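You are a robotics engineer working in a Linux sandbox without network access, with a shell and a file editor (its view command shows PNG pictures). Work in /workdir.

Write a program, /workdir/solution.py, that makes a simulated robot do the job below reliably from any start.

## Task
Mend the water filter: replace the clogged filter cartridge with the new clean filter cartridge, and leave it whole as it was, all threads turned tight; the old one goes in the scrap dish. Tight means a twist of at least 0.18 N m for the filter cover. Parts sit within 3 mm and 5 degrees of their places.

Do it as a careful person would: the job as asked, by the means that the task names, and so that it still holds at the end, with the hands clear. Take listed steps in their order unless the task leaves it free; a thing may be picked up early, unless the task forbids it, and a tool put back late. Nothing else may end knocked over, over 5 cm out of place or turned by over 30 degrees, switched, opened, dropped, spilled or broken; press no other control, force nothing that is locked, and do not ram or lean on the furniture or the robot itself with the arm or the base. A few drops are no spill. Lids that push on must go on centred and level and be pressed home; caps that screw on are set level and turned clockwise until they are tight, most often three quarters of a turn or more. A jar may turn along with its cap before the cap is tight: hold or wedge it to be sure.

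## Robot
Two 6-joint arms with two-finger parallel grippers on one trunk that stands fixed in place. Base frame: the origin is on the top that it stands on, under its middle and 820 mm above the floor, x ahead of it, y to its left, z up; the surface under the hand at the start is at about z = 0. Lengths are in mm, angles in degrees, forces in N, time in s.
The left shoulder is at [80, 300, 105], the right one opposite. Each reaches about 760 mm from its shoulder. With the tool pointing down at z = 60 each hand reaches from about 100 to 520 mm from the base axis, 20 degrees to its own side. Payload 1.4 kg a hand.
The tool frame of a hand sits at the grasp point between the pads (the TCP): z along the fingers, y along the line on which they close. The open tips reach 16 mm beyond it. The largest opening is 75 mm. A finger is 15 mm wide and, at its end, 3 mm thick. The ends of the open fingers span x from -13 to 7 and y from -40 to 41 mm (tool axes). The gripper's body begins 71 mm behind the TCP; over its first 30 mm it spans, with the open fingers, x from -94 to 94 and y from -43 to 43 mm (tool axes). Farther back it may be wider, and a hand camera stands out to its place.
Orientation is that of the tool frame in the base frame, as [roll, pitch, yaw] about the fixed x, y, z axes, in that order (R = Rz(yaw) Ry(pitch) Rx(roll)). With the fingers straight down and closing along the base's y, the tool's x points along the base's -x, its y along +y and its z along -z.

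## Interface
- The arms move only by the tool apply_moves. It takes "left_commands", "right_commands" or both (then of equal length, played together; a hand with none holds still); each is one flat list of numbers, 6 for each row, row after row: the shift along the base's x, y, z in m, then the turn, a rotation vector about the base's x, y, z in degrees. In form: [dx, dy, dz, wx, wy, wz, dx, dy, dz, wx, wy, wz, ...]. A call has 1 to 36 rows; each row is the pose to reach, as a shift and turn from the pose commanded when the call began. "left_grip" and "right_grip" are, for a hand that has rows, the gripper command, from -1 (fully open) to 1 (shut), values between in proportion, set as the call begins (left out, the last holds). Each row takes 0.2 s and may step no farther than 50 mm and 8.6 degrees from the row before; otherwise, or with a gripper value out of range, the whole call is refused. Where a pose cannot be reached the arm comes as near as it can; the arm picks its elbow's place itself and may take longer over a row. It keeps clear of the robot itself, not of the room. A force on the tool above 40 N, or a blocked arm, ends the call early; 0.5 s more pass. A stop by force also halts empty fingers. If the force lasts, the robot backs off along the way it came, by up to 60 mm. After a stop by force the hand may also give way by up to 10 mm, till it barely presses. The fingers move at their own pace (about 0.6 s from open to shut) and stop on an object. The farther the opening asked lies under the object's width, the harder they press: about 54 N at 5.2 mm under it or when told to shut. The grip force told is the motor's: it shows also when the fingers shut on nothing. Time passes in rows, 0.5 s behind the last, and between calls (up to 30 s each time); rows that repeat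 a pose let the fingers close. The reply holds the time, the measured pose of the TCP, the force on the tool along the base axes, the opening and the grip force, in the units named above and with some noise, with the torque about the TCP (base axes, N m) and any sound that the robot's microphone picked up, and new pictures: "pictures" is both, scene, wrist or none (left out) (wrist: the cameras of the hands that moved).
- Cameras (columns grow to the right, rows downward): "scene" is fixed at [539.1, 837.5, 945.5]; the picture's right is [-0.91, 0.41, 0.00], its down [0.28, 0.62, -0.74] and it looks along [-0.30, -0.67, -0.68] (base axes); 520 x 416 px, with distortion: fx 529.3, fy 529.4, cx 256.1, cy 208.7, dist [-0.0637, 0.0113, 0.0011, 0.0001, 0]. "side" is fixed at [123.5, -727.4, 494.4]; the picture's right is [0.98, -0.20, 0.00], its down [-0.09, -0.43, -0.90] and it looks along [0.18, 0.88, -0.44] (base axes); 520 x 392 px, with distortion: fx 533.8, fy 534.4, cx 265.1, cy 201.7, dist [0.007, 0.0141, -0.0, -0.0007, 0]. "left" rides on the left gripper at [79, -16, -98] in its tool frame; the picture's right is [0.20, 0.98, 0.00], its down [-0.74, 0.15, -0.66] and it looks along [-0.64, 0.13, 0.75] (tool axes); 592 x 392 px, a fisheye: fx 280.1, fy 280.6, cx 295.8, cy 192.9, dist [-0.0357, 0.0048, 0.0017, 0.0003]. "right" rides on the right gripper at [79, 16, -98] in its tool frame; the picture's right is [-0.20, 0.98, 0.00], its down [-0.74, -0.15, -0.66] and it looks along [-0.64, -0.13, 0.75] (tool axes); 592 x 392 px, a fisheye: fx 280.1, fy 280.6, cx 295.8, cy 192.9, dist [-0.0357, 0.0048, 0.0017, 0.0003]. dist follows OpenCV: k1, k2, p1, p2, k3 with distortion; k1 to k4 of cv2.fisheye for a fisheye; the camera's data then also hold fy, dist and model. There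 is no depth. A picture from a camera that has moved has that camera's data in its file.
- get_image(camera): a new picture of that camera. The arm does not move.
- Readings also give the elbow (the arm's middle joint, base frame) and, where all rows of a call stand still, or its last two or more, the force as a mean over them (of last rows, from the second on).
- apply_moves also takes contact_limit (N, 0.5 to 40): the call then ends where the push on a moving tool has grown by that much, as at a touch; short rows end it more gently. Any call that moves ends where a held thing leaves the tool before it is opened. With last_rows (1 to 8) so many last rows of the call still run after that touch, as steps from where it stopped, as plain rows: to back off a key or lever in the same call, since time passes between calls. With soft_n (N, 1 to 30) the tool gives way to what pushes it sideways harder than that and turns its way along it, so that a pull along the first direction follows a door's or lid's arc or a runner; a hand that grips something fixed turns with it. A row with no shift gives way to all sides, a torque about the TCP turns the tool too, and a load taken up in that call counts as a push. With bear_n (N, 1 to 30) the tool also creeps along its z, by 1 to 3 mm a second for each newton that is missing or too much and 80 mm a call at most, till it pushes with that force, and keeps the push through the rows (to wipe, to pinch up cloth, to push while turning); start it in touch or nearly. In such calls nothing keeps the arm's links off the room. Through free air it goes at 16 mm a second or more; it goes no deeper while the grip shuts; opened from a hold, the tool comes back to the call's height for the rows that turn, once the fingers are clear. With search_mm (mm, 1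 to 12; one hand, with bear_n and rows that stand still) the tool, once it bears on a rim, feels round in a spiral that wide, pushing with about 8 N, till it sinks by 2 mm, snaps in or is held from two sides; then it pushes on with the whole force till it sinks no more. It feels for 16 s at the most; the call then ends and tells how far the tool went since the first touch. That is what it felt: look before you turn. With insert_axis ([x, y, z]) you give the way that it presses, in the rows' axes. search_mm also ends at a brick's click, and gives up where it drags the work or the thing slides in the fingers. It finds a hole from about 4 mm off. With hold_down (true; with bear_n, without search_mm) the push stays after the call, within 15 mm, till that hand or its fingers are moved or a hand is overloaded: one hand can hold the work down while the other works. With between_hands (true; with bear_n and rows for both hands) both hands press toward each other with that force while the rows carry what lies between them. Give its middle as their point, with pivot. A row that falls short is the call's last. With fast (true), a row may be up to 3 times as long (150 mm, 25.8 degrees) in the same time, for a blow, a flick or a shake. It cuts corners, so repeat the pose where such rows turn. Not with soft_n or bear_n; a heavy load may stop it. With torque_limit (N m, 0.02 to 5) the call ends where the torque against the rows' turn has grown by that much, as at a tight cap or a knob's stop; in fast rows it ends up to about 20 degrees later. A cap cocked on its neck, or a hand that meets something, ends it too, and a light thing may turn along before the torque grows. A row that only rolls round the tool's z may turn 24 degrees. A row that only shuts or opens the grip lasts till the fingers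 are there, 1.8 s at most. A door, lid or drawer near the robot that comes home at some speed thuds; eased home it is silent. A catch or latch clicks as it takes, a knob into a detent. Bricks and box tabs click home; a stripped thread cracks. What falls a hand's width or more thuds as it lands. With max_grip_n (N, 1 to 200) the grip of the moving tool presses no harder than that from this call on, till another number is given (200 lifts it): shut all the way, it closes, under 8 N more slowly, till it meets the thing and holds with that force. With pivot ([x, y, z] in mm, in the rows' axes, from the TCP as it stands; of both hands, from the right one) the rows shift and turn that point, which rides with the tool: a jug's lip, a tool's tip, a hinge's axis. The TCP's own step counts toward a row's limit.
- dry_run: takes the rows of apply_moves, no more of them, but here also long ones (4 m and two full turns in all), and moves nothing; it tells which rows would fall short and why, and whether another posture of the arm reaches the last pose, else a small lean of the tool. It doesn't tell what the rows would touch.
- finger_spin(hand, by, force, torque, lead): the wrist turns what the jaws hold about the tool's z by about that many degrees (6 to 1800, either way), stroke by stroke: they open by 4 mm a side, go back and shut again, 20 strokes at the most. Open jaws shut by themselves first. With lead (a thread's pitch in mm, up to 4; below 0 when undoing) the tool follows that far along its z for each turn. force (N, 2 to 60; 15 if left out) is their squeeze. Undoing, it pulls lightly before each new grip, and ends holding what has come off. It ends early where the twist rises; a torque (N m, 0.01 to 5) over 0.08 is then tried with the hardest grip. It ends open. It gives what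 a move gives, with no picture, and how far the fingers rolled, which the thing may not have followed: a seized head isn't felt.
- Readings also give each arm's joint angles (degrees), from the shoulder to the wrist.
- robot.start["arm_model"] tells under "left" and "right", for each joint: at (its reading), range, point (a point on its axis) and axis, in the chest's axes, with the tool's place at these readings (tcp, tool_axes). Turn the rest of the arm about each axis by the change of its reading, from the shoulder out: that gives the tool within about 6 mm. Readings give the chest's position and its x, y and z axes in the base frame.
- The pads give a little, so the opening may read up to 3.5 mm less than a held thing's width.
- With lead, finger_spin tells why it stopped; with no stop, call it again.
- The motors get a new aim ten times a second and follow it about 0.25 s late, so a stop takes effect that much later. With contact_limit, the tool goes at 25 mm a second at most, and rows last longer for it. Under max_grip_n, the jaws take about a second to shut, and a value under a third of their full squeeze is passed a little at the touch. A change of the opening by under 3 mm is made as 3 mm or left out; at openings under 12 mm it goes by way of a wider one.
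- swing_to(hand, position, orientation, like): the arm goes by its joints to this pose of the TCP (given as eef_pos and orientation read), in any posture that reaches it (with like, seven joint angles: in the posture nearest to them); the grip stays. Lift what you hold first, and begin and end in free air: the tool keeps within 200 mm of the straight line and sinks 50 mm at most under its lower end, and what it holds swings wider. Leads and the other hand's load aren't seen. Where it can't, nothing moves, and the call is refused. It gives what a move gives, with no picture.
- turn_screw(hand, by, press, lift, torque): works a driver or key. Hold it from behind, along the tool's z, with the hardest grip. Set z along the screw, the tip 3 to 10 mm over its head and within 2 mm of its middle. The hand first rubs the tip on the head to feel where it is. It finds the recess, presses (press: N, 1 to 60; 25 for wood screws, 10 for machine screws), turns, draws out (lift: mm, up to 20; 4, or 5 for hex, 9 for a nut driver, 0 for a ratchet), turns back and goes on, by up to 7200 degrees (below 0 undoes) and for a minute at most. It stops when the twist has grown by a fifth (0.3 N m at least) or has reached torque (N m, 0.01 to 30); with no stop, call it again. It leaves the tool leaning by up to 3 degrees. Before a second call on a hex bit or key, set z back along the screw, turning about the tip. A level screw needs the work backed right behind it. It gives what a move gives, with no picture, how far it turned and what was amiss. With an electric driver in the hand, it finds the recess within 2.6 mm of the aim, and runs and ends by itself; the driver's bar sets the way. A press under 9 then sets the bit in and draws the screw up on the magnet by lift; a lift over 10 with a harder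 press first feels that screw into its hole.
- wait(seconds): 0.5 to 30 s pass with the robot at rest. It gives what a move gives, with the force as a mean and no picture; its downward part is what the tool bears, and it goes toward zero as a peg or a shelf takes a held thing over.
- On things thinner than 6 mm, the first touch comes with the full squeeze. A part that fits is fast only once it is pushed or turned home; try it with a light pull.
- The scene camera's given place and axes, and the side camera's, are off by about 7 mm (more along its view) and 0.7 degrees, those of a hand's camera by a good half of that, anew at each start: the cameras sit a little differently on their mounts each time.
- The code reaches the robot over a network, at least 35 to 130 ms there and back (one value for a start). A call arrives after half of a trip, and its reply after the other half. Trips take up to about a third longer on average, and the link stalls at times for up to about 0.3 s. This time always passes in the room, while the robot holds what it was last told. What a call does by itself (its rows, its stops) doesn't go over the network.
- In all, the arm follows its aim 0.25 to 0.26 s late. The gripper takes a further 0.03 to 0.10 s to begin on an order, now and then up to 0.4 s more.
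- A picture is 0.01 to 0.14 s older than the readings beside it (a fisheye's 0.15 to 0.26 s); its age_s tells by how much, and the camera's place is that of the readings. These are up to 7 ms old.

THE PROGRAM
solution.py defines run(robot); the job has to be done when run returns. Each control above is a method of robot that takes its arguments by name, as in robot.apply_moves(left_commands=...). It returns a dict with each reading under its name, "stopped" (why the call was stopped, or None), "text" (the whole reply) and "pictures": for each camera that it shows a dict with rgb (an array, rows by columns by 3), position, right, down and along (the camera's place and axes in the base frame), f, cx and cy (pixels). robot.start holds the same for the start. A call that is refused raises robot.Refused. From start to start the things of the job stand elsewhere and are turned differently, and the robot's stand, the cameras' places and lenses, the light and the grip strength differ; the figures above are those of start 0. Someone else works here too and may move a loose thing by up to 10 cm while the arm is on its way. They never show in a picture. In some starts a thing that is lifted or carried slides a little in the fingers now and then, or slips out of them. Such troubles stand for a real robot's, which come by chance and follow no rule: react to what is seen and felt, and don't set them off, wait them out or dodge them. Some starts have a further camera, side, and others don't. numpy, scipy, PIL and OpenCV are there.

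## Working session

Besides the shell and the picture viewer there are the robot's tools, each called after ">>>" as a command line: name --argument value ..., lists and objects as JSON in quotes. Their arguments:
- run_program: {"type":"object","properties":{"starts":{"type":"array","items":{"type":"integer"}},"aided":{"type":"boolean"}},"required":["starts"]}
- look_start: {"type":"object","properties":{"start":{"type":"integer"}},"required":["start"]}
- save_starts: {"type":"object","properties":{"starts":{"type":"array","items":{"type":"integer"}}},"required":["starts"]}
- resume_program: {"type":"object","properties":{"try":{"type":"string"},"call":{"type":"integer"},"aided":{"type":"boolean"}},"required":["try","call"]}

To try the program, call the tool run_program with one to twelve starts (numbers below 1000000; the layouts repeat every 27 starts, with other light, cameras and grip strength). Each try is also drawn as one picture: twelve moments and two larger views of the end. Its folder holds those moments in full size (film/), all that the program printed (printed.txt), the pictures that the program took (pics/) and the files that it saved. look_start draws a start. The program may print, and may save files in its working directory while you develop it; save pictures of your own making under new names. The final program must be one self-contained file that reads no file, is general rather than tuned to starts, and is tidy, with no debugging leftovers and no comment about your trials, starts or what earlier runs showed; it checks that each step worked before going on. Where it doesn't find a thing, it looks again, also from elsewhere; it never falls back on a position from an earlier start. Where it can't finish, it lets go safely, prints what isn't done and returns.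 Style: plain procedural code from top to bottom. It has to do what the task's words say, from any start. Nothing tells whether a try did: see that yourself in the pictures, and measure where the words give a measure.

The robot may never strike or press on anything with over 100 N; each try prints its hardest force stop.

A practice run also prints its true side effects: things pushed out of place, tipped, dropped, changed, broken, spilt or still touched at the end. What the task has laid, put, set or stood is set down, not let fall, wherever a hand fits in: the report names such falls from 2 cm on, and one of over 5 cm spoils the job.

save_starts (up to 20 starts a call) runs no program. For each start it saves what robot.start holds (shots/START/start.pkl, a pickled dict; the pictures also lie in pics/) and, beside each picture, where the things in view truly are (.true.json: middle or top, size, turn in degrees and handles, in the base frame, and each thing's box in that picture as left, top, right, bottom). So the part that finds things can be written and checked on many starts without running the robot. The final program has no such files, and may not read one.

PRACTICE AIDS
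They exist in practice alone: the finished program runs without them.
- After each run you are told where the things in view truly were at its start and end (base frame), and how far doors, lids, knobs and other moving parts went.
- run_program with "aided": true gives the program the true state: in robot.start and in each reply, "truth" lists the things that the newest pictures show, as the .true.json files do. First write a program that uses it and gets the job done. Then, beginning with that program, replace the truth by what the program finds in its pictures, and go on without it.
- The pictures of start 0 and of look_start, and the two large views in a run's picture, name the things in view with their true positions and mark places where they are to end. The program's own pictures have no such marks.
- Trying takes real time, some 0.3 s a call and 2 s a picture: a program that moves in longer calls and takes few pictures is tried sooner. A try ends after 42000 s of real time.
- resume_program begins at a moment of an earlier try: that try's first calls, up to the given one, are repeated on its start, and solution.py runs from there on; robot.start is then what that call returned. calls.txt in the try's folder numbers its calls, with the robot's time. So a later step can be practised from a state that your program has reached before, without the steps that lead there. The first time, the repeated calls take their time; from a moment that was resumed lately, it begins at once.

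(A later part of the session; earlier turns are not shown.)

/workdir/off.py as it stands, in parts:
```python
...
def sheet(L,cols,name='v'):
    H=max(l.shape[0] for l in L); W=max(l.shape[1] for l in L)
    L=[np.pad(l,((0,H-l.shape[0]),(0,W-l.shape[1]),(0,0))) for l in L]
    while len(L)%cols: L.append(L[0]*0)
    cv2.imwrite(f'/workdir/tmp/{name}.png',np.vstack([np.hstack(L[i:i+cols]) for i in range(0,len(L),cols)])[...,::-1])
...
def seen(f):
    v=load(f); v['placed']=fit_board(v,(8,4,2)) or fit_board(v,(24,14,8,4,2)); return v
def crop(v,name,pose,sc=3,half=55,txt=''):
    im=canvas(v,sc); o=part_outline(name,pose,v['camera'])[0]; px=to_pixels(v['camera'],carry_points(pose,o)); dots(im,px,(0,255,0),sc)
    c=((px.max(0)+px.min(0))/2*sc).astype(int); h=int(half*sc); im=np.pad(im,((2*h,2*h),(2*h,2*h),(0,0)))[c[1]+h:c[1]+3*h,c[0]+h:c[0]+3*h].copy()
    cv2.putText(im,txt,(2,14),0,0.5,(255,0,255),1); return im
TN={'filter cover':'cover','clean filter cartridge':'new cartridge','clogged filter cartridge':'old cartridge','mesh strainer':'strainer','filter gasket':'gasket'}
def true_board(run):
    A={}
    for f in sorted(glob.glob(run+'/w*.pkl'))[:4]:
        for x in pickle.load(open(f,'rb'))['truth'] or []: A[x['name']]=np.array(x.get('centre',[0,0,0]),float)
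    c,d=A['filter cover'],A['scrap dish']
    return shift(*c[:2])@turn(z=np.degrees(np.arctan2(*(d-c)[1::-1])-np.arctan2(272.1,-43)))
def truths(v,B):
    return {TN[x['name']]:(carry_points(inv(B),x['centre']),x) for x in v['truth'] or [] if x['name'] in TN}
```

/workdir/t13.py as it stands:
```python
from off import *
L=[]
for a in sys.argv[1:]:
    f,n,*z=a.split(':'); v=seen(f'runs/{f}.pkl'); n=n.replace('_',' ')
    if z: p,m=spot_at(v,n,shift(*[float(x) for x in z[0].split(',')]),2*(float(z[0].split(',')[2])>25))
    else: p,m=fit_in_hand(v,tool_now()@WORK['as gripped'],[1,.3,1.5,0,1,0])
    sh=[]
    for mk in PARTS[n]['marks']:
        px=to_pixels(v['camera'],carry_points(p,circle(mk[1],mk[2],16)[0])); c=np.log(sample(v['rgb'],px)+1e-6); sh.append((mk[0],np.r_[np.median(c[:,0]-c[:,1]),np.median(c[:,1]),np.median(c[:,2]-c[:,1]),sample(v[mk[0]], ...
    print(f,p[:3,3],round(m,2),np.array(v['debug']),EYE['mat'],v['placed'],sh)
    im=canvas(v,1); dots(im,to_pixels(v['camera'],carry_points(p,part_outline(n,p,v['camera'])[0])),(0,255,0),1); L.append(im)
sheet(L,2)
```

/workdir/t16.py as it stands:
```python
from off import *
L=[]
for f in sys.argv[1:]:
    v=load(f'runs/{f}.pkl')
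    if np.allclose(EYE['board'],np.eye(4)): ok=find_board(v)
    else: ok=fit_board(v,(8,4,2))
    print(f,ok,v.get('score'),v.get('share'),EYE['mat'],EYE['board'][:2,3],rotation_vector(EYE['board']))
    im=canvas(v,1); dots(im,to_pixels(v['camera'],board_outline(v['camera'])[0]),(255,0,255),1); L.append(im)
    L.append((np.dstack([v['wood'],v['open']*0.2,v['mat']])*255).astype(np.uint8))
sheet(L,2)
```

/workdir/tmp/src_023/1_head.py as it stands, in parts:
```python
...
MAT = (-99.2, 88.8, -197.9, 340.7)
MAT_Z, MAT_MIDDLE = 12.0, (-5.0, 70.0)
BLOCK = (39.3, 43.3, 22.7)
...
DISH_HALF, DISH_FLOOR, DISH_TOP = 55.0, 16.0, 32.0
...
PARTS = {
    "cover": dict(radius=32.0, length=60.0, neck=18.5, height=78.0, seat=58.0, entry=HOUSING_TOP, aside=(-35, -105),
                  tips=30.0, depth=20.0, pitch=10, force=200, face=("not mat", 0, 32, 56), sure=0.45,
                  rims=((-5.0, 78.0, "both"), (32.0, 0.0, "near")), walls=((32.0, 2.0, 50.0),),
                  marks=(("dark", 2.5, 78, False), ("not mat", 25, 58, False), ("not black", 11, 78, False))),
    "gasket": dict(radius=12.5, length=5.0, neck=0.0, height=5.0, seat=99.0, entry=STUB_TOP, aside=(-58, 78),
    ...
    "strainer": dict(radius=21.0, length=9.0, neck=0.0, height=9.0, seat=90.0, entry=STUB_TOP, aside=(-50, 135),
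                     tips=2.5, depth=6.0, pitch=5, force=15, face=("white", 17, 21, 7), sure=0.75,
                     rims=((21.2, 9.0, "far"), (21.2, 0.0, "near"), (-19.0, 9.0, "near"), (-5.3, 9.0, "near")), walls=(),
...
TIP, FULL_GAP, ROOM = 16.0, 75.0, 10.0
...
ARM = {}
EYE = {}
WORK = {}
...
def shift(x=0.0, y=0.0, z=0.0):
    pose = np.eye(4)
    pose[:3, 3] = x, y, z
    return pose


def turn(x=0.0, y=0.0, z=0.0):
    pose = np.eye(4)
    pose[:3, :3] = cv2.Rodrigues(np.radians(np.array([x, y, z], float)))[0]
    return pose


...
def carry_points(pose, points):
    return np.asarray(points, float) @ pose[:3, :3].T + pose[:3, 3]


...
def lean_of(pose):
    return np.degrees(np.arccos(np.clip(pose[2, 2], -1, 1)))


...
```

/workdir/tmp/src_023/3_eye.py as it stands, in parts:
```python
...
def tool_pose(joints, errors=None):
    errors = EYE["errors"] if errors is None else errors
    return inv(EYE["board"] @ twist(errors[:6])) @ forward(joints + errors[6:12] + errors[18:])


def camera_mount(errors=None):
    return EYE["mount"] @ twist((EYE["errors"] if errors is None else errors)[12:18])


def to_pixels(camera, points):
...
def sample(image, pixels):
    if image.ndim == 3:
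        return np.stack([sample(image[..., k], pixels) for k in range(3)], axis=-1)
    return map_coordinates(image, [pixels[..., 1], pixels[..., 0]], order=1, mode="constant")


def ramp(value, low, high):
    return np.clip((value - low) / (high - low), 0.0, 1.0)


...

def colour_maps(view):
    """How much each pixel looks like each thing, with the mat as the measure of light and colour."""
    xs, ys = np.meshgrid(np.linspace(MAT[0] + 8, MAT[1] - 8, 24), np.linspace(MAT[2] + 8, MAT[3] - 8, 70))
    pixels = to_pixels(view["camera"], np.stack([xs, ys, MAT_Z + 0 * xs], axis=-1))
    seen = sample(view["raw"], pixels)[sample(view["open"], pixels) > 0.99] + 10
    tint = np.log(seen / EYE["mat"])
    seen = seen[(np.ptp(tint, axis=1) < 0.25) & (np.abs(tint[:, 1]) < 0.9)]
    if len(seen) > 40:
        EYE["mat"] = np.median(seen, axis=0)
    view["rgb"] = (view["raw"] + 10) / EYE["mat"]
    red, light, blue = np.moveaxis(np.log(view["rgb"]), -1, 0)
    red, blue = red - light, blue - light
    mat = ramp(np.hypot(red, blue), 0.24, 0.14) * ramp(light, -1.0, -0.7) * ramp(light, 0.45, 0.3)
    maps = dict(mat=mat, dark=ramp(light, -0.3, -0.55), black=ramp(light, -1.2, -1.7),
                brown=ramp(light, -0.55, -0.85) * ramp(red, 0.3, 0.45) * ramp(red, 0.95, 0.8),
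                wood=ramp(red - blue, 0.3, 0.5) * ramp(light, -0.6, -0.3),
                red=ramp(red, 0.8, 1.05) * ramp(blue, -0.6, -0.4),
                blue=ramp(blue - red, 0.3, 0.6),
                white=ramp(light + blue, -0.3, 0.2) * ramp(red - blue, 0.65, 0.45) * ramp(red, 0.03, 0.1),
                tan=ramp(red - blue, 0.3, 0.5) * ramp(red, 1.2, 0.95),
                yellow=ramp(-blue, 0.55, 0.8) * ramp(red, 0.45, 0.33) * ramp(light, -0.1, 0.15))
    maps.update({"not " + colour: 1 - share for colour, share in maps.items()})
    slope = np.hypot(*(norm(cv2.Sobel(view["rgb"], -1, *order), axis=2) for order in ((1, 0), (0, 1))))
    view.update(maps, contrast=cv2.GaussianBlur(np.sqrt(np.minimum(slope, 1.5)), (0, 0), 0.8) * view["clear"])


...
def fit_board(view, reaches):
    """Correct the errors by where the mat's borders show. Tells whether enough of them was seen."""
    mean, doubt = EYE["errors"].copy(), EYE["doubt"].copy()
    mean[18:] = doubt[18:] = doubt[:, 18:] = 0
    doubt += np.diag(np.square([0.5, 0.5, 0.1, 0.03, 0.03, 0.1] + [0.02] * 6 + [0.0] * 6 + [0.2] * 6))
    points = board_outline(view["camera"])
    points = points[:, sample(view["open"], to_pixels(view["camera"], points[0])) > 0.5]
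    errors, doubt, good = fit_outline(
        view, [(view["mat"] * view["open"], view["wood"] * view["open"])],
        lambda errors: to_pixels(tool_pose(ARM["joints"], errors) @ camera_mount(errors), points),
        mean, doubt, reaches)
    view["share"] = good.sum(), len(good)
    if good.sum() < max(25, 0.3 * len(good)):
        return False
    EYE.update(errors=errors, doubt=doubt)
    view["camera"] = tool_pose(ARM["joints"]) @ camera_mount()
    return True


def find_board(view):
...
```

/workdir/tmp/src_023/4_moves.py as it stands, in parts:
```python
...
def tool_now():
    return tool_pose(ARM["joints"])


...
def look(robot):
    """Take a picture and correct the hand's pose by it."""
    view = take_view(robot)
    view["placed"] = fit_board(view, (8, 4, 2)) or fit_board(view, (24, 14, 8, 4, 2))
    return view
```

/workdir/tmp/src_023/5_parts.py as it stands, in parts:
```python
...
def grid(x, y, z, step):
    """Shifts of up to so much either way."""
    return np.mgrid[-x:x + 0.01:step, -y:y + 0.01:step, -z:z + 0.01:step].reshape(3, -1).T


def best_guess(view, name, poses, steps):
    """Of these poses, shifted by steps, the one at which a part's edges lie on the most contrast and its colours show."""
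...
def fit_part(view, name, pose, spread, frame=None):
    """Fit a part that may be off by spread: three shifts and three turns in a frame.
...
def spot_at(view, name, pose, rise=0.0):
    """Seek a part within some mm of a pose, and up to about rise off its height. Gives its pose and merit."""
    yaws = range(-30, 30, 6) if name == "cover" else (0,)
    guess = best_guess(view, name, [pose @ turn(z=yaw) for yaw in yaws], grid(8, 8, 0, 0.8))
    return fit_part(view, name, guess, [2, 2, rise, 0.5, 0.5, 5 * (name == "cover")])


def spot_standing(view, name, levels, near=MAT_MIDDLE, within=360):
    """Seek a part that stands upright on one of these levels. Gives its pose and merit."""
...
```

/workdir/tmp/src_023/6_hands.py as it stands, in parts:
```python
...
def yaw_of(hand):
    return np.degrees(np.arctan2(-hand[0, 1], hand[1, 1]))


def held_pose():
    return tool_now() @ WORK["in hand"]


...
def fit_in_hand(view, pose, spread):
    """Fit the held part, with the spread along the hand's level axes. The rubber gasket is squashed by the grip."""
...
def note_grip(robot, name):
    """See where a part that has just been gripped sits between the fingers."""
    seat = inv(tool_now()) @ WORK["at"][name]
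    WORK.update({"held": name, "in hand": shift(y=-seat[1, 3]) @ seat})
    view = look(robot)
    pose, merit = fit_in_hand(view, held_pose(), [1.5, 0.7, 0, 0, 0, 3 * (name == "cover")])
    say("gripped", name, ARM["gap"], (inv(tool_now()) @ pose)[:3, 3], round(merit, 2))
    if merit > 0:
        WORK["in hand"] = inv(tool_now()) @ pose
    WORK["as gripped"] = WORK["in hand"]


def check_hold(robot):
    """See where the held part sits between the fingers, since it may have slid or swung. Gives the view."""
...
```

```bash
cd /workdir && cat off.py && python3 t13.py 023_start9/w047:strainer:-4,103,12 023_start9/w048:strainer:-4,103,12; ls runs | tail -30; du -sh runs; df -h . | tail -1
```

```text
# offline helpers
import pickle,glob,sys,time,os,json
import numpy as np,cv2
for f in sorted(glob.glob('/workdir/src/[0-9]_*.py')): exec(compile(open(f).read(),f,'exec'))
np.set_printoptions(precision=2,suppress=True,linewidth=170)
class Fake:
    def __init__(s,start): s.start=start
def begin(n):
    r=Fake(pickle.load(open(f'/workdir/shots/{n}/start.pkl','rb'))); set_up_arm(r); set_up_eye(r); return r
def old_view(f):
    d=pickle.load(open(f,'rb')); take_readings(d['r']); return make_view(d['pic']['rgb'].astype(float))
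def canvas(view,sc=2):
    return cv2.resize(np.clip(view['raw'],0,255).astype(np.uint8),None,fx=sc,fy=sc,interpolation=cv2.INTER_CUBIC)
def dots(im,px,col,sc=2,r=1):
    for p in np.reshape(px,(-1,2)):
        if np.all(np.abs(p)<3000): cv2.circle(im,tuple(int(round(((v+.5)*sc-.5)*8)) for v in p),r*8,col,-1,cv2.LINE_AA,3)
def sheet(L,cols,name='v'):
    H=max(l.shape[0] for l in L); W=max(l.shape[1] for l in L)
    L=[np.pad(l,((0,H-l.shape[0]),(0,W-l.shape[1]),(0,0))) for l in L]
    while len(L)%cols: L.append(L[0]*0)
    cv2.imwrite(f'/workdir/tmp/{name}.png',np.vstack([np.hstack(L[i:i+cols]) for i in range(0,len(L),cols)])[...,::-1])
def load(f):
    d=pickle.load(open(f,'rb')); ARM.clear(); ARM.update(d['ARM']); EYE.clear(); EYE.update(d['EYE'])
    if d.get('WORK') is not None and 'WORK' in globals(): WORK.clear(); WORK.update(d['WORK'])
    v=make_view(cv2.imdecode(d['png'],1).astype(float)); v['truth']=d['truth']; return v
def seen(f):
    v=load(f); v['placed']=fit_board(v,(8,4,2)) or fit_board(v,(24,14,8,4,2)); return v
def crop(v,name,pose,sc=3,half=55,txt=''):
    im=canvas(v,sc); o=part_outline(name,pose,v['camera'])[0]; px=to_pixels(v['camera'],carry_points(pose,o)); dots(im,px,(0,255,0),sc)
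    c=((px.max(0)+px.min(0))/2*sc).astype(int); h=int(half*sc); im=np.pad(im,((2*h,2*h),(2*h,2*h),(0,0)))[c[1]+h:c[1]+3*h,c[0]+h:c[0]+3*h].copy()
    cv2.putText(im,txt,(2,14),0,0.5,(255,0,255),1); return im
TN={'filter cover':'cover','clean filter cartridge':'new cartridge','clogged filter cartridge':'old cartridge','mesh strainer':'strainer','filter gasket':'gasket'}
def true_board(run):
    A={}
    for f in sorted(glob.glob(run+'/w*.pkl'))[:4]:
        for x in pickle.load(open(f,'rb'))['truth'] or []: A[x['name']]=np.array(x.get('centre',[0,0,0]),float)
    c,d=A['filter cover'],A['scrap dish']
    return shift(*c[:2])@turn(z=np.degrees(np.arctan2(*(d-c)[1::-1])-np.arctan2(272.1,-43)))
def truths(v,B):
    return {TN[x['name']]:(carry_points(inv(B),x['centre']),x) for x in v['truth'] or [] if x['name'] in TN}
023_start9/w047 [ -3.77 103.27  12.  ] -0.03 [0.72 0.98] [141.84 158.   154.51] True [('white', array([ 0.11,  0.5 , -0.01,  0.98,  0.94])), ('not red', array([ 0.12,  0.42, -0.02,  1.  ,  1.  ]))]
023_start9/w048 [ -3.63 102.79  12.  ] -0.12 [0.63 0.9 ] [144.36 160.08 157.95] True [('white', array([0.09, 0.42, 0.  , 0.87, 1.  ])), ('not red', array([ 0.1 ,  0.38, -0.  ,  1.  ,  1.  ]))]
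015_start0
016_start0
017_start0
017_start4
018_start4
019_start0
020_start0
021_start1
021_start12
021_start2
021_start3
021_start4
021_start5
021_start6
021_start7
022_start2
022_start5
022_start7
023_start10
023_start11
023_start13
023_start14
023_start15
023_start16
023_start17
023_start21
023_start23
023_start5
023_start8
023_start9
1.4G	runs
/dev/vda        252G  3.3G   78G   5% /
```

View /workdir/tmp/v.png

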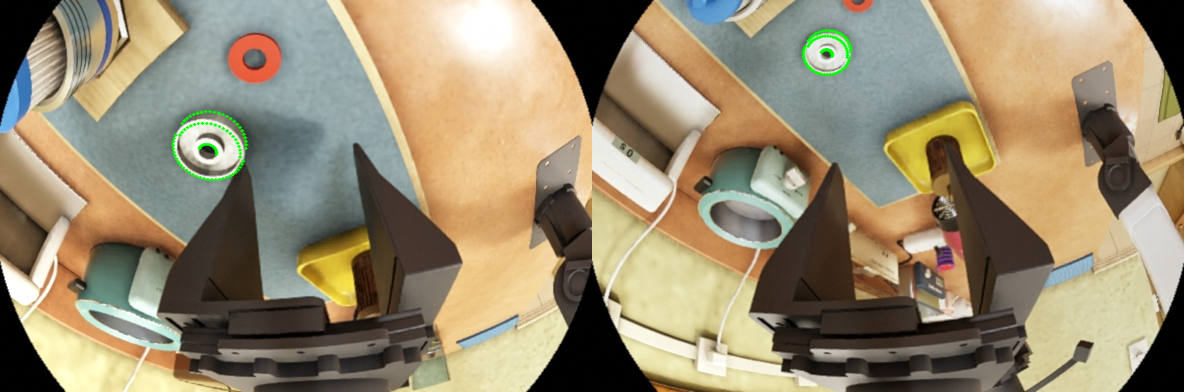

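```bash
cd /workdir && cat t9.py
```

```text
from off import *
from multiprocessing import Pool
def one(run):
    B=true_board(run); out=[]
    F=sorted(glob.glob(run+'/w*.pkl'))
    for f in F[1:4]+F[13:56:2]:
        v=seen(f); T=truths(v,B); WORK.setdefault('dish',np.array([-43,272.]))
        for n in PARTS:
            if n==WORK['held']: continue
            p,m=spot_standing(v,n,(MAT_Z,BLOCK[2],DISH_FLOOR,0))
            t=T.get(n); low=t is not None and t[1]['foot_top_z'][0]<20
            if low:
                P=shift(*t[0][:2],t[1]['foot_top_z'][0]); vis=sample(v['open'],to_pixels(v['camera'],carry_points(P,part_outline(n,P,v['camera'])[0]))).mean(); d=norm(t[0]-v['camera'][:3,3])
            if p is not None and not (low and norm(p[:2,3]-t[0][:2])<8): out.append(('FALSE',n,f[9:],p[:3,3],round(m,2),t and t[0]))
            elif low and vis>0.9 and d<280:
                if p is None: q=spot_at(v,n,P); out.append(('MISS',n,f[9:],round(d),round(q[1],2),np.array(v['debug'])))
                else: out.append(('hit',n,m))
            if t is not None and not low and n in WORK['at'] and max(WORK['at'][k][2,3] for k in WORK['at'] if k!=WORK['held'])==WORK['at'][n][2,3] and WORK['at']['cover'][2,3]<20 and not WORK['held'] and norm(tool_now()[:2,3])<15:
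                out.append(('axis',n,spot_at(v,n,WORK['at'][n],2)[1]))
    return out
R=sum(Pool(2).map(one,sorted(glob.glob('runs/021_start*'))),[])
for r in R:
    if r[0] in('FALSE','MISS'): print(*r)
for k in ('hit','axis'):
  for n in PARTS:
    m=[r[2] for r in R if r[0]==k and r[1]==n]
    if m: print(k,n,len(m),np.percentile(m,[0,10,50]))
```

```bash
cd /workdir && cat > t18.py <<'EOF'
from off import *
from multiprocessing import Pool
PARTS['strainer']['sure']=0.4
def one(run):
    try: B=true_board(run)
    except Exception: return []
    out=[]
    F=sorted(glob.glob(run+'/w*.pkl'))
    for f in F[1:4]+F[13:70:2]:
        v=seen(f); T=truths(v,B); WORK.setdefault('dish',np.array([-43,272.]))
        n='strainer'
        if n==WORK['held']: continue
        p,m=spot_standing(v,n,(MAT_Z,BLOCK[2],DISH_FLOOR,0))
        t=T.get(n); low=t is not None and t[1]['foot_top_z'][0]<20
        if p is not None:
            fit_part(v,n,p,[.1,.1,0,0,0,0])
        if p is not None and not (low and norm(p[:2,3]-t[0][:2])<8): out.append(('FALSE',n,f[9:],p[:3,3],round(m+.4,2),np.array(v['debug']),t and t[0]))
        elif p is not None: out.append(('hit',n,m+.4,v['debug'][1]))
        p,m=spot_at(v,n,shift(z=90),2)
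        if m>0.05 and low: out.append(('FALSE','axis',f[9:],p[:3,3],round(m+.4,2),np.array(v['debug'])))
    return out
R=sum(Pool(2).map(one,sorted(glob.glob('runs/023_start*'))),[])
for r in R:
    if r[0] in('FALSE','MISS') and r[4]>0.52: print(*r)
m=np.array([r[2:] for r in R if r[0]=='hit']); print(len(m),np.percentile(m,[0,5,10,25,50],axis=0).T)
EOF
time python3 t18.py
```

```text
FALSE strainer start10/w017.pkl [167.49 276.62   0.  ] 0.56 [0.55 0.55] None
FALSE strainer start13/w019.pkl [182.45 269.85  -0.  ] 0.53 [0.51 0.68] [-0.01 -1.   95.  ]
FALSE strainer start14/w001.pkl [  56.23 -110.55   12.  ] 0.57 [0.57 0.61] None
FALSE strainer start15/w017.pkl [168.87 250.27   0.  ] 0.58 [0.58 0.65] [ 1.   -0.05 95.  ]
FALSE strainer start15/w067.pkl [32.02 53.99 12.  ] 0.56 [0.56 0.61] [ 1.   -0.05 95.  ]
FALSE strainer start21/w015.pkl [  51.22 -109.23   12.  ] 0.53 [0.57 0.58] None
FALSE strainer start5/w015.pkl [  55.36 -110.81   12.  ] 0.53 [0.52 0.54] None
FALSE strainer start8/w001.pkl [  51.42 -109.28   12.  ] 0.61 [0.58 0.57] None
FALSE strainer start8/w003.pkl [  50.94 -109.26   12.  ] 0.55 [0.57 0.55] None
FALSE strainer start8/w015.pkl [  50.75 -109.12   12.  ] 0.59 [0.61 0.66] None
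FALSE strainer start8/w019.pkl [179.94 261.56  -0.  ] 0.59 [0.6  0.69] [ 0.  0. 95.]
FALSE strainer start8/w039.pkl [160.44 270.32   0.  ] 0.53 [0.51 0.65] [-47.48 130.33  17.  ]
66 [[0.53 0.77 0.82 0.87 0.9 ]
 [0.53 0.61 0.75 0.81 0.87]]
real	0m40.009s
user	1m9.729s
sys	0m2.201s
```

```bash
cd /workdir && python3 - <<'EOF'
import re
def sub(f,a,b):
    s=open(f).read(); assert s.count(a)==1,(f,a,s.count(a)); open(f,'w').write(s.replace(a,b))
sub('src/1_head.py','sure=0.75','sure=0.67')
sub('src/3_eye.py','''def colour_maps(view):
    """How much each pixel looks like each thing, with the mat as the measure of light and colour."""
    xs, ys = np.meshgrid(np.linspace(MAT[0] + 8, MAT[1] - 8, 24), np.linspace(MAT[2] + 8, MAT[3] - 8, 70))
    pixels = to_pixels(view["camera"], np.stack([xs, ys, MAT_Z + 0 * xs], axis=-1))
    seen = sample(view["raw"], pixels)[sample(view["open"], pixels) > 0.99] + 10
''','''def mat_colours(view):
    """The colours that show where the mat is."""
    xs, ys = np.meshgrid(np.linspace(MAT[0] + 8, MAT[1] - 8, 24), np.linspace(MAT[2] + 8, MAT[3] - 8, 70))
    pixels = to_pixels(view["camera"], np.stack([xs, ys, MAT_Z + 0 * xs], axis=-1))
    return sample(view["raw"], pixels)[sample(view["open"], pixels) > 0.99] + 10


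def colour_maps(view):
    """How much each pixel looks like each thing, with the mat as the measure of light and colour."""
    seen = mat_colours(view)
''')
sub('src/3_eye.py','''    view["camera"] = tool_pose(ARM["joints"]) @ camera_mount()
    colour_maps(view)
    return fit_board(view, (16''','''    view["camera"] = tool_pose(ARM["joints"]) @ camera_mount()
    EYE["mat"] = np.median(np.vstack([mat_colours(view), EYE["mat"]]), axis=0)
    colour_maps(view)
    return fit_board(view, (16''')
sub('src/3_eye.py','wood=ramp(red - blue, 0.3, 0.5)','wood=ramp(red - blue, 0.12, 0.28)')
EOF
cat > ed.py <<'EOF'
def sub(f,a,b):
    f='/workdir/src/'+f; s=open(f).read(); assert s.count(a)==1,(f,a,s.count(a)); open(f,'w').write(s.replace(a,b))
EOF
grep "BOARD False" runs/023_start11/log.txt | head -3; grep -B1 "BOARD False" runs/023_start11/log.txt | grep view | cut -c1-60 | head -30; python3 t16.py 023_start23/w000 023_start11/w030 023_start11/w050
```

```text
[23 c15] BOARD False (np.int64(79), 269)
[233 c106] BOARD False (np.int64(71), 249)
[248 c118] BOARD False (np.int64(47), 184)
[23 c15] view 3 by survey tool [-29.9 -12.2 168.5] gap 74.9 
[233 c106] view 14 by find_part tool [ -1.1  -1.6 158.2] gap
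[248 c118] view 16 by check_hold tool [  3.8  -1.6 163.6] ga
[278 c140] view 20 by find_part tool [ -1.   -2.  138.2] gap
[289 c149] view 21 by note_grip tool [  2.   -2.5 115.8] gap
[579 c373] view 62 by check_hold tool [ -3.3  -3.  116.3] ga
[607 c396] view 67 by check_hold tool [ -1.4   0.1 165.1] ga
[633 c415] view 70 by check_hold tool [  0.1  -0.7 105.1] ga
[718 c455] view 76 by cover_height tool [ 0.4 -1.1 99. ] gap
023_start23/w000 True 0.6390103 (np.int64(227), 344) [168.67 161.53 143.55] [317.09 -16.02] [0. 0. 4.]
023_start11/w030 True None (np.int64(85), 158) [165.6  170.11 158.6 ] [301.56 -91.36] [ 0.  0. -4.]
023_start11/w050 True None (np.int64(130), 183) [199.05 204.08 191.53] [301.56 -91.36] [ 0.  0. -4.]
```

View /workdir/tmp/v.png

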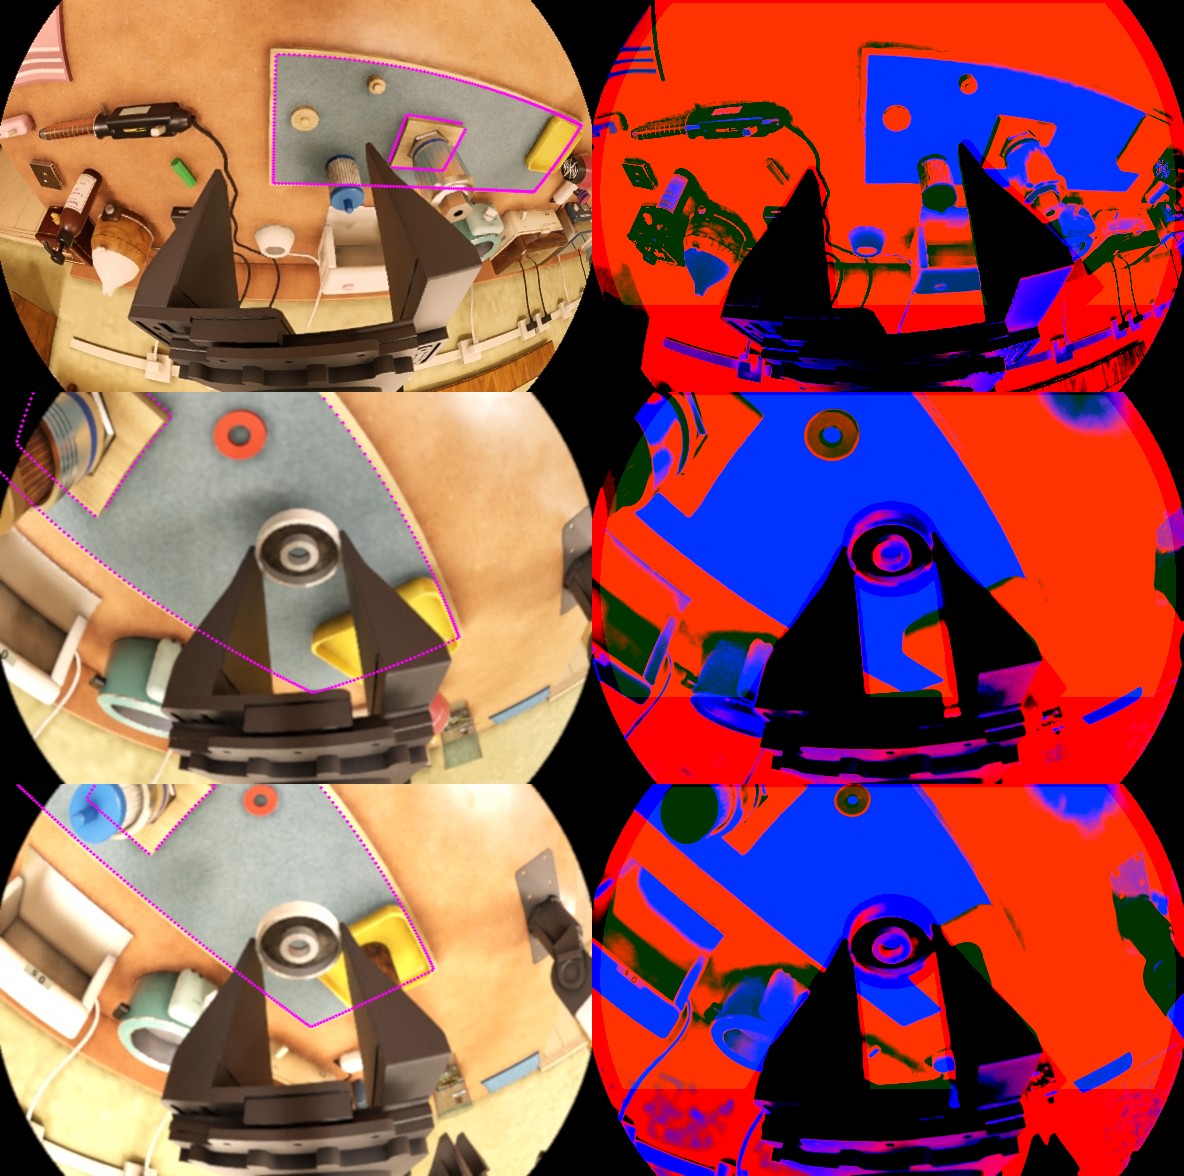

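```bash
cd /workdir && python3 t16.py 023_start11/w0{03,14,20,21,62,67,76}; python3 t16.py 023_start11/w0{16,70}
```

```text
023_start11/w003 True None (np.int64(92), 269) [194.19 198.67 188.36] [301.56 -91.36] [ 0.  0. -4.]
023_start11/w014 True None (np.int64(119), 249) [187.15 191.34 182.79] [301.56 -91.36] [ 0.  0. -4.]
023_start11/w020 True None (np.int64(141), 266) [196.59 200.97 191.77] [301.56 -91.36] [ 0.  0. -4.]
023_start11/w021 True None (np.int64(128), 255) [202.01 206.94 197.86] [301.56 -91.36] [ 0.  0. -4.]
023_start11/w062 True None (np.int64(145), 253) [212.26 217.92 208.94] [301.56 -91.36] [ 0.  0. -4.]
023_start11/w067 True None (np.int64(111), 186) [200.25 205.94 197.93] [301.56 -91.36] [ 0.  0. -4.]
023_start11/w076 True None (np.int64(119), 241) [192.16 195.06 184.77] [301.56 -91.36] [ 0.  0. -4.]
023_start11/w016 True None (np.int64(98), 184) [190.37 195.15 186.15] [301.56 -91.36] [ 0.  0. -4.]
023_start11/w070 True None (np.int64(108), 186) [198.94 205.16 197.1 ] [301.56 -91.36] [ 0.  0. -4.]
```

View /workdir/tmp/v.png

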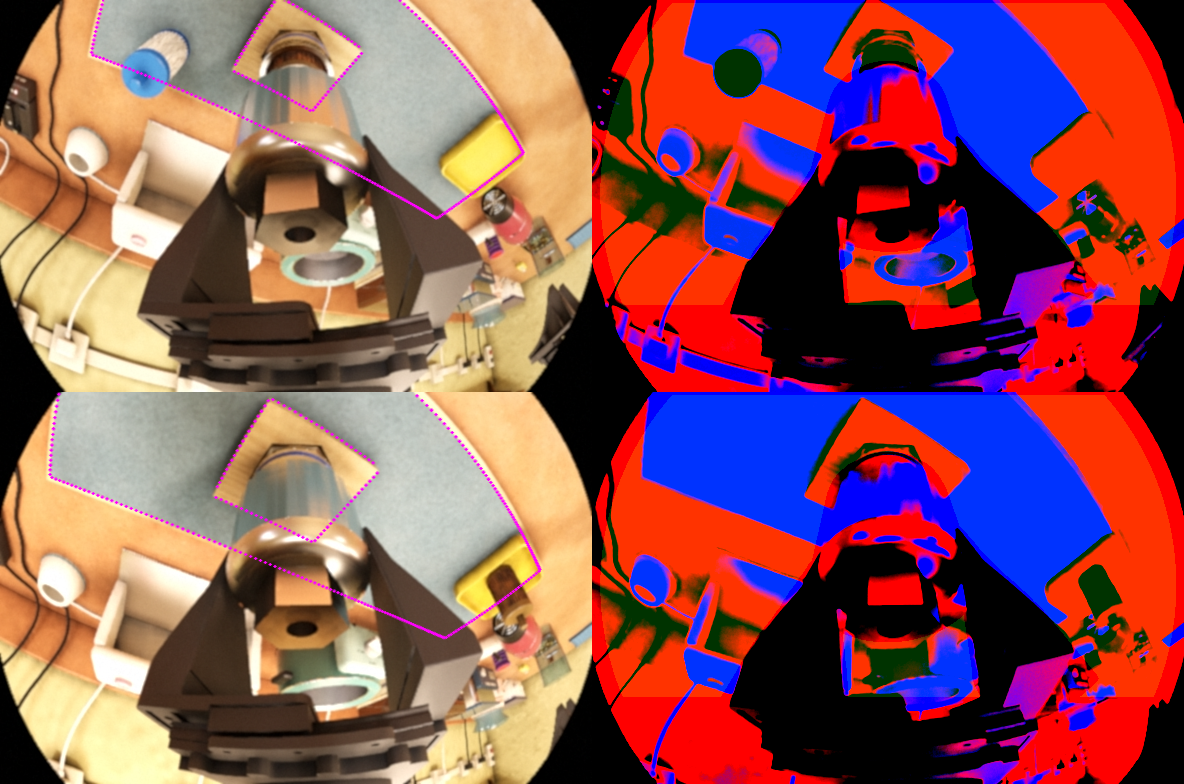

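```bash
cd /workdir && python3 - <<'EOF'
from ed import sub
sub('6_hands.py','''    view = look(robot)
    hand, depth = tool_now(), PARTS[WORK["held"]]["depth"]
    swung = [hand @ turn(y=by) @ WORK["as gripped"] for by in range(-12, 13, 3)]
    steps = carry_points(turn(z=yaw_of(hand)) @ shift(z=-0.15 * depth), grid(min(6, depth), 0, depth / 2, 0.8))
    pose, merit = fit_in_hand(view, hand @ WORK["as gripped"], [1, 0.3, min(1.5, 0.2 * depth), 0, 1, 0])
    slid = fit_in_hand(view, best_guess(view, WORK["held"], swung, steps), [1.5, 0.3, 2, 0, 2, 0])
''','''    view, name = look(robot), WORK["held"]
    hand, depth, spin = tool_now(), PARTS[name]["depth"], 2 * (name == "cover")
    gripped, pivot = hand @ WORK["as gripped"], hand @ shift(z=TIP - depth / 2)
    steps = carry_points(turn(z=yaw_of(hand)) @ shift(z=-0.15 * depth), grid(min(6, depth), 0, depth / 2, 0.8))
    guesses = [best_guess(view, name, [pivot @ turn(y=by) @ inv(pivot) @ gripped], steps) for by in range(-15, 16, 3)]
    pose, merit = fit_in_hand(view, gripped, [1, 0.3, min(1.5, 0.2 * depth), 0, 1, spin])
    slid = max((fit_in_hand(view, guess, [1.5, 0.3, 2, 0, 2, 2 * spin]) for guess in guesses), key=merit_of)
''')
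EOF
cat > t19.py <<'EOF'
from off import *
import off
from multiprocessing import Pool
import re
def one(run):
    out=[]
    for n in re.findall(r'view (\d+) by check_hold',open(run+'/log.txt').read()):
        f=f'{run}/w{int(n):03d}.pkl'; v=seen(f)
        off.look=lambda r:v
        L=[]; off.say=lambda *a:L.append(a)
        t=time.time(); check_hold(None); t=time.time()-t
        tilt=[x.get('tilt') for x in v['truth'] if TN.get(x['name'])==WORK['held']]
        out.append((f[5:],WORK['held'],L,tilt,round(lean_of(held_pose()),1),t,v['share']))
    return out
R=sum(Pool(2).map(one,sorted(glob.glob('runs/02[23]_start*'))),[])
for f,n,L,tilt,lean,t,sh in R:
    if len(L)>1 or L[0][3]<0 or (tilt and tilt[0] is not None and abs(tilt[0]-lean)>4): print(f,n,L[-1][2:] if len(L)>1 else ('low',L[0][3],L[0][5]),'true',tilt,'fit',lean)
print(len(R),np.mean([r[5] for r in R]),np.percentile([r[6][0]/r[6][1] for r in R],[0,5,50]))
EOF
time python3 t19.py 2>&1 | sed 's/np.float64//g; s/array//g'
```

```text
022_start2/w054.pkl strainer (([ 0.3 ,  0.26, -3.72]), (2.5), (-1.02), (0.3)) true [3] fit 3.3
022_start5/w034.pkl strainer ('low', (-0.7), (-0.67)) true [1] fit 1.2
022_start5/w035.pkl strainer ('low', (-1.23), (-1.23)) true [] fit 0.4
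022_start5/w036.pkl strainer ('low', (-1.23), (-1.23)) true [] fit 0.4
022_start5/w037.pkl strainer ('low', (-1.23), (-1.23)) true [] fit 0.5
022_start7/w018.pkl cover (([1.71, 1.01, 1.9 ]), (0.2), (-0.08), (0.32)) true [1] fit 0.4
023_start10/w061.pkl gasket (([-0.78, -0.63,  1.93]), (3.7), (0.12), (0.35)) true [1] fit 3.0
023_start11/w053.pkl strainer (([ 0.43,  0.37, -0.79]), (1.0), (-0.13), (0.11)) true [2] fit 1.6
023_start11/w062.pkl gasket (([0.35, 0.3 , 0.74]), (7.5), (0.04), (0.29)) true [0] fit 6.8
023_start15/w065.pkl gasket (([-0.77, -0.45,  2.01]), (5.5), (-0.03), (0.3)) true [0] fit 4.8
023_start16/w062.pkl gasket (([-0.05, -0.02,  1.78]), (10.0), (0.17), (0.35)) true [0] fit 8.5
023_start16/w063.pkl gasket ('low', (0.32), (0.37)) true [0] fit 6.7
023_start16/w064.pkl gasket ('low', (0.32), (0.37)) true [0] fit 6.7
023_start16/w065.pkl gasket ('low', (0.32), (0.37)) true [0] fit 6.6
023_start16/w066.pkl gasket (([ 1.63,  0.8 , -3.97]), (4.6), (0.09), (0.42)) true [5] fit 3.3
023_start17/w066.pkl gasket (([-0.09,  0.03,  1.36]), (5.6), (0.15), (0.32)) true [0] fit 4.7
023_start17/w072.pkl cover (([3.76, 4.19, 2.08]), (9.5), (-0.26), (0.1)) true [10] fit 11.1
023_start17/w073.pkl cover (([3.89, 4.36, 2.45]), (9.8), (-0.12), (0.1)) true [11] fit 12.0
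023_start17/w074.pkl cover (([3.81, 4.29, 2.34]), (9.6), (-0.18), (0.08)) true [11] fit 11.7
023_start17/w075.pkl cover (([3.77, 4.27, 2.21]), (9.5), (-0.12), (0.11)) true [11] fit 11.6
023_start21/w067.pkl gasket (([-0.44, -0.2 ,  1.56]), (6.7), (0.17), (0.37)) true [0] fit 5.3
023_start5/w062.pkl gasket (([0.17, 0.22, 1.11]), (8.9), (0.21), (0.38)) true [0] fit 8.3
023_start8/w062.pkl gasket (([0.23, 0.31, 1.08]), (5.8), (0.07), (0.22)) true [0] fit 5.0
491 0.1688815284892158 [0.46 0.55 0.64]
real	1m5.554s
user	2m5.716s
sys	0m2.279s
```

```bash
cd /workdir && grep -v "  follow" runs/023_start16/log.txt | sed -n '/view 57 /,/view 68 /p' | cut -c1-230; cat > t12.py <<'EOF'
from off import *
import off
L=[]
for f in sys.argv[1:]:
    v=seen(f'runs/{f}.pkl'); n=WORK['held']; off.look=lambda r:v; off.say=lambda *a:print(f,*a)
    before=held_pose(); check_hold(None)
    sc,h=(4,42) if n=='gasket' else (1.5,112)
    L+=[crop(v,n,before,sc,h,f),crop(v,n,held_pose(),sc,h,'after')]
sheet(L,4)
EOF
python3 t12.py 023_start17/w072 023_start17/w074 023_start16/w062 023_start16/w066 022_start2/w054 022_start7/w018
```

```text
[544 c356] view 57 by find_part tool [-55.6  72.   49.4] gap 38.9 clean:[305, -95, 68]t0 mesh strainer:[305, -95, 95]t0 gasket:[260, -14, 15]t0 cover:[268, -198, 51]t0 clogged:[293, 177, 54]t0 housing:[306, -94, 38]t0 scrap dish:[
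[544 c356] spot gasket -> [-55.2  74.6  12. ]r[-0.  1. -0.]
[550 c360]    trim [ 0.1  -1.32  0.08] [False False False] [-0.39  0.06  0.05]
[554 c365] view 58 by note_grip tool [-54.7  72.1  29.8] gap 22.0 clean:[305, -95, 68]t0 mesh strainer:[305, -95, 95]t0 gasket:[261, -16, 15]t0 cover:[268, -198, 51]t0 clogged:[293, 177, 54]t0 housing:[306, -94, 38]t0 scrap dish:[
[554 c365] gripped gasket 22.0 [-0.75  0.01 17.95] 0.42
[558 c368] view 59 by check_hold tool [-54.   70.8 137.7] gap 22.0 clean:[305, -95, 68]t0 mesh strainer:[305, -95, 95]t0 gasket:[261, -15, 123]t0 cover:[268, -198, 51]t0 clogged:[293, 177, 54]t0 housing:[306, -94, 38]t0 scrap dish
[558 c368] hold gasket [-1.05  0.01 18.48] 0.42 [-1.92 -0.15 19.66] 0.42 1.1
[562 c371] view 60 by check_hold tool [ -3.8  -2.6 137.4] gap 22.0 clean:[305, -95, 68]t0 mesh strainer:[305, -95, 95]t0 gasket:[304, -95, 121]t0 cover:[268, -198, 51]t0 clogged:[293, 177, 54]t0 housing:[306, -94, 38]t0 scrap dish
[562 c371] hold gasket [-0.97  0.03 18.45] 0.42 [-1.8  -0.14 19.56] 0.4 0.9
[562 c371] miss [-1.49  0.17  7.89] 1.9913467621319125
[565 c374] view 61 by check_hold tool [ -3.8  -3.  126.1] gap 22.0 clean:[305, -95, 68]t0 mesh strainer:[305, -95, 95]t0 gasket:[305, -95, 111]t1 cover:[268, -198, 51]t0 clogged:[293, 177, 54]t0 housing:[306, -94, 38]t0 scrap dish
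[565 c374] hold gasket [-0.9   0.06 18.23] 0.4 [-1.81 -0.12 19.46] 0.37 0.7
[565 c374] miss [-0.34 -0.46 -2.49] 1.0896169896479004
[568 c376] sunk to [-1.93 -0.94 97.93] [-2.7, -1.3, 3.5]
[568 c377] view 62 by check_hold tool [ -3.4  -2.5 116.1] gap 24.1 clean:[305, -95, 68]t0 mesh strainer:[306, -95, 94]t0 gasket:[305, -95, 101]t0 cover:[268, -198, 51]t0 clogged:[293, 177, 54]t0 housing:[306, -94, 38]t0 scrap dish
[568 c377] hold gasket [-0.65  0.06 17.8 ] 0.17 [-0.56  0.17 15.99] 0.34 8.1
[568 c377] NOTE slid gasket [-0.44 -0.27  2.21] 8.6 0.17 0.34
[571 c379] NOTE rests off [ -1.81  -1.18 100.77] 99.0
[571 c380] view 63 by check_hold tool [ -2.9  -2.4 116.7] gap 24.1 clean:[305, -95, 68]t0 mesh strainer:[306, -95, 94]t0 gasket:[305, -95, 101]t0 cover:[268, -198, 51]t0 clogged:[293, 177, 54]t0 housing:[306, -94, 38]t0 scrap dish
[571 c380] hold gasket [-0.34  0.27 15.68] 0.32 [ 0.38  0.36 14.69] 0.32 0.5
[574 c382] NOTE rests off [ -2.02  -1.46 101.23] 99.0
[574 c383] view 64 by check_hold tool [ -2.8  -2.5 116.9] gap 24.1 clean:[305, -95, 68]t0 mesh strainer:[306, -95, 94]t0 gasket:[305, -95, 101]t0 cover:[268, -198, 51]t0 clogged:[293, 177, 54]t0 housing:[306, -94, 38]t0 scrap dish
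[574 c383] hold gasket [-0.32  0.25 15.57] 0.32 [ 0.28  0.35 14.74] 0.34 0.3
[577 c385] NOTE rests off [ -2.   -1.6 101.3] 99.0
[577 c386] view 65 by check_hold tool [ -2.7  -2.6 116.8] gap 24.1 clean:[305, -95, 68]t0 mesh strainer:[306, -95, 94]t0 gasket:[305, -95, 101]t0 cover:[268, -198, 51]t0 clogged:[293, 177, 54]t0 housing:[306, -94, 38]t0 scrap dish
[577 c386] hold gasket [-0.31  0.24 15.48] 0.32 [ 0.31  0.33 14.6 ] 0.32 0.2
[577 c386] NOTE not in gasket [ -1.93  -1.63 101.44]
[580 c388] miss [-1.44 -1.56  1.95] 5.2292735931432315
[583 c391] view 66 by check_hold tool [ -1.3  -1.7 124.7] gap 24.1 clean:[305, -95, 68]t0 mesh strainer:[306, -95, 95]t0 gasket:[306, -94, 108]t5 cover:[268, -198, 51]t0 clogged:[293, 177, 54]t0 housing:[306, -94, 38]t0 scrap dish
[583 c391] hold gasket [-0.66  0.1  16.1 ] 0.09 [-1.15 -0.13 18.17] 0.42 6.7
[583 c391] NOTE slid gasket [ 0.79  0.26 -2.71] 7.8 0.09 0.42
[583 c391] miss [ 0.84  0.81 -5.03] 7.828297135898351
[586 c394] view 67 by check_hold tool [ -4.2  -2.4 126.3] gap 24.1 clean:[306, -95, 68]t0 mesh strainer:[306, -94, 95]t0 gasket:[303, -97, 110]t2 cover:[268, -198, 51]t0 clogged:[293, 177, 54]t0 housing:[306, -94, 38]t0 scrap dish
[586 c394] hold gasket [-1.14 -0.16 18.16] 0.42 [-1.97 -0.31 19.23] 0.42 1.5
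[586 c394] miss [-1.35 -1.72 -3.11] 0.5999229930433462
[586 c394]    trim [-1.35 -1.72 -3.11] [ True  True False] [-0.39  0.06  0.05]
[589 c396]    trim [0.94 0.97 1.98] [False  True False] [-0.27  0.15  0.05]
[592 c398]    trim [-0.43 -0.62  2.46] [ True  True False] [-0.27  0.1   0.05]
[595 c400]    trim [ 0.12 -1.05  0.13] [False  True  True] [-0.27  0.06  0.05]
[598 c402]    trim [-0.14  0.65  0.27] [False False False] [-0.27  0.08  0.1 ]
[598 c403] view 68 by check_hold tool [ -3.5  -2.3 129. ] gap 24.1 clean:[306, -95, 68]t0 mesh strainer:[306, -94, 95]t0 gasket:[304, -94, 114]t4 cover:[268, -198, 51]t0 clogged:[293, 177, 54]t0 housing:[306, -94, 38]t0 scrap dish
023_start17/w072 hold cover [ 6.26 -0.16 47.6 ] -0.26 [ 1.37  0.58 45.45] 0.1 8.1
023_start17/w072 NOTE slid cover [3.76 4.19 2.08] 9.5 -0.26 0.1
023_start17/w074 hold cover [ 5.31 -0.25 47.5 ] -0.18 [ 1.21  0.63 45.27] 0.08 6.9
023_start17/w074 NOTE slid cover [3.81 4.29 2.34] 9.6 -0.18 0.08
023_start16/w062 hold gasket [-0.65  0.06 17.8 ] 0.17 [-0.98  0.07 16.45] 0.35 9.5
023_start16/w062 NOTE slid gasket [-0.05 -0.02  1.78] 10.0 0.17 0.35
023_start16/w066 hold gasket [-0.66  0.1  16.1 ] 0.09 [-2.17 -0.33 19.39] 0.42 3.5
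023_start16/w066 NOTE slid gasket [ 1.63  0.8  -3.97] 4.6 0.09 0.42
022_start2/w054 hold strainer [ 1.58 -0.09 17.96] -1.02 [ 0.66  0.08 23.12] 0.3 1.1
022_start2/w054 NOTE slid strainer [ 0.3   0.26 -3.72] 2.5 -1.02 0.3
022_start7/w018 hold cover [ 3.99 -0.09 45.36] -0.08 [ 3.38 -0.35 43.69] 0.32 0.1
022_start7/w018 NOTE slid cover [1.71 1.01 1.9 ] 0.2 -0.08 0.32
```

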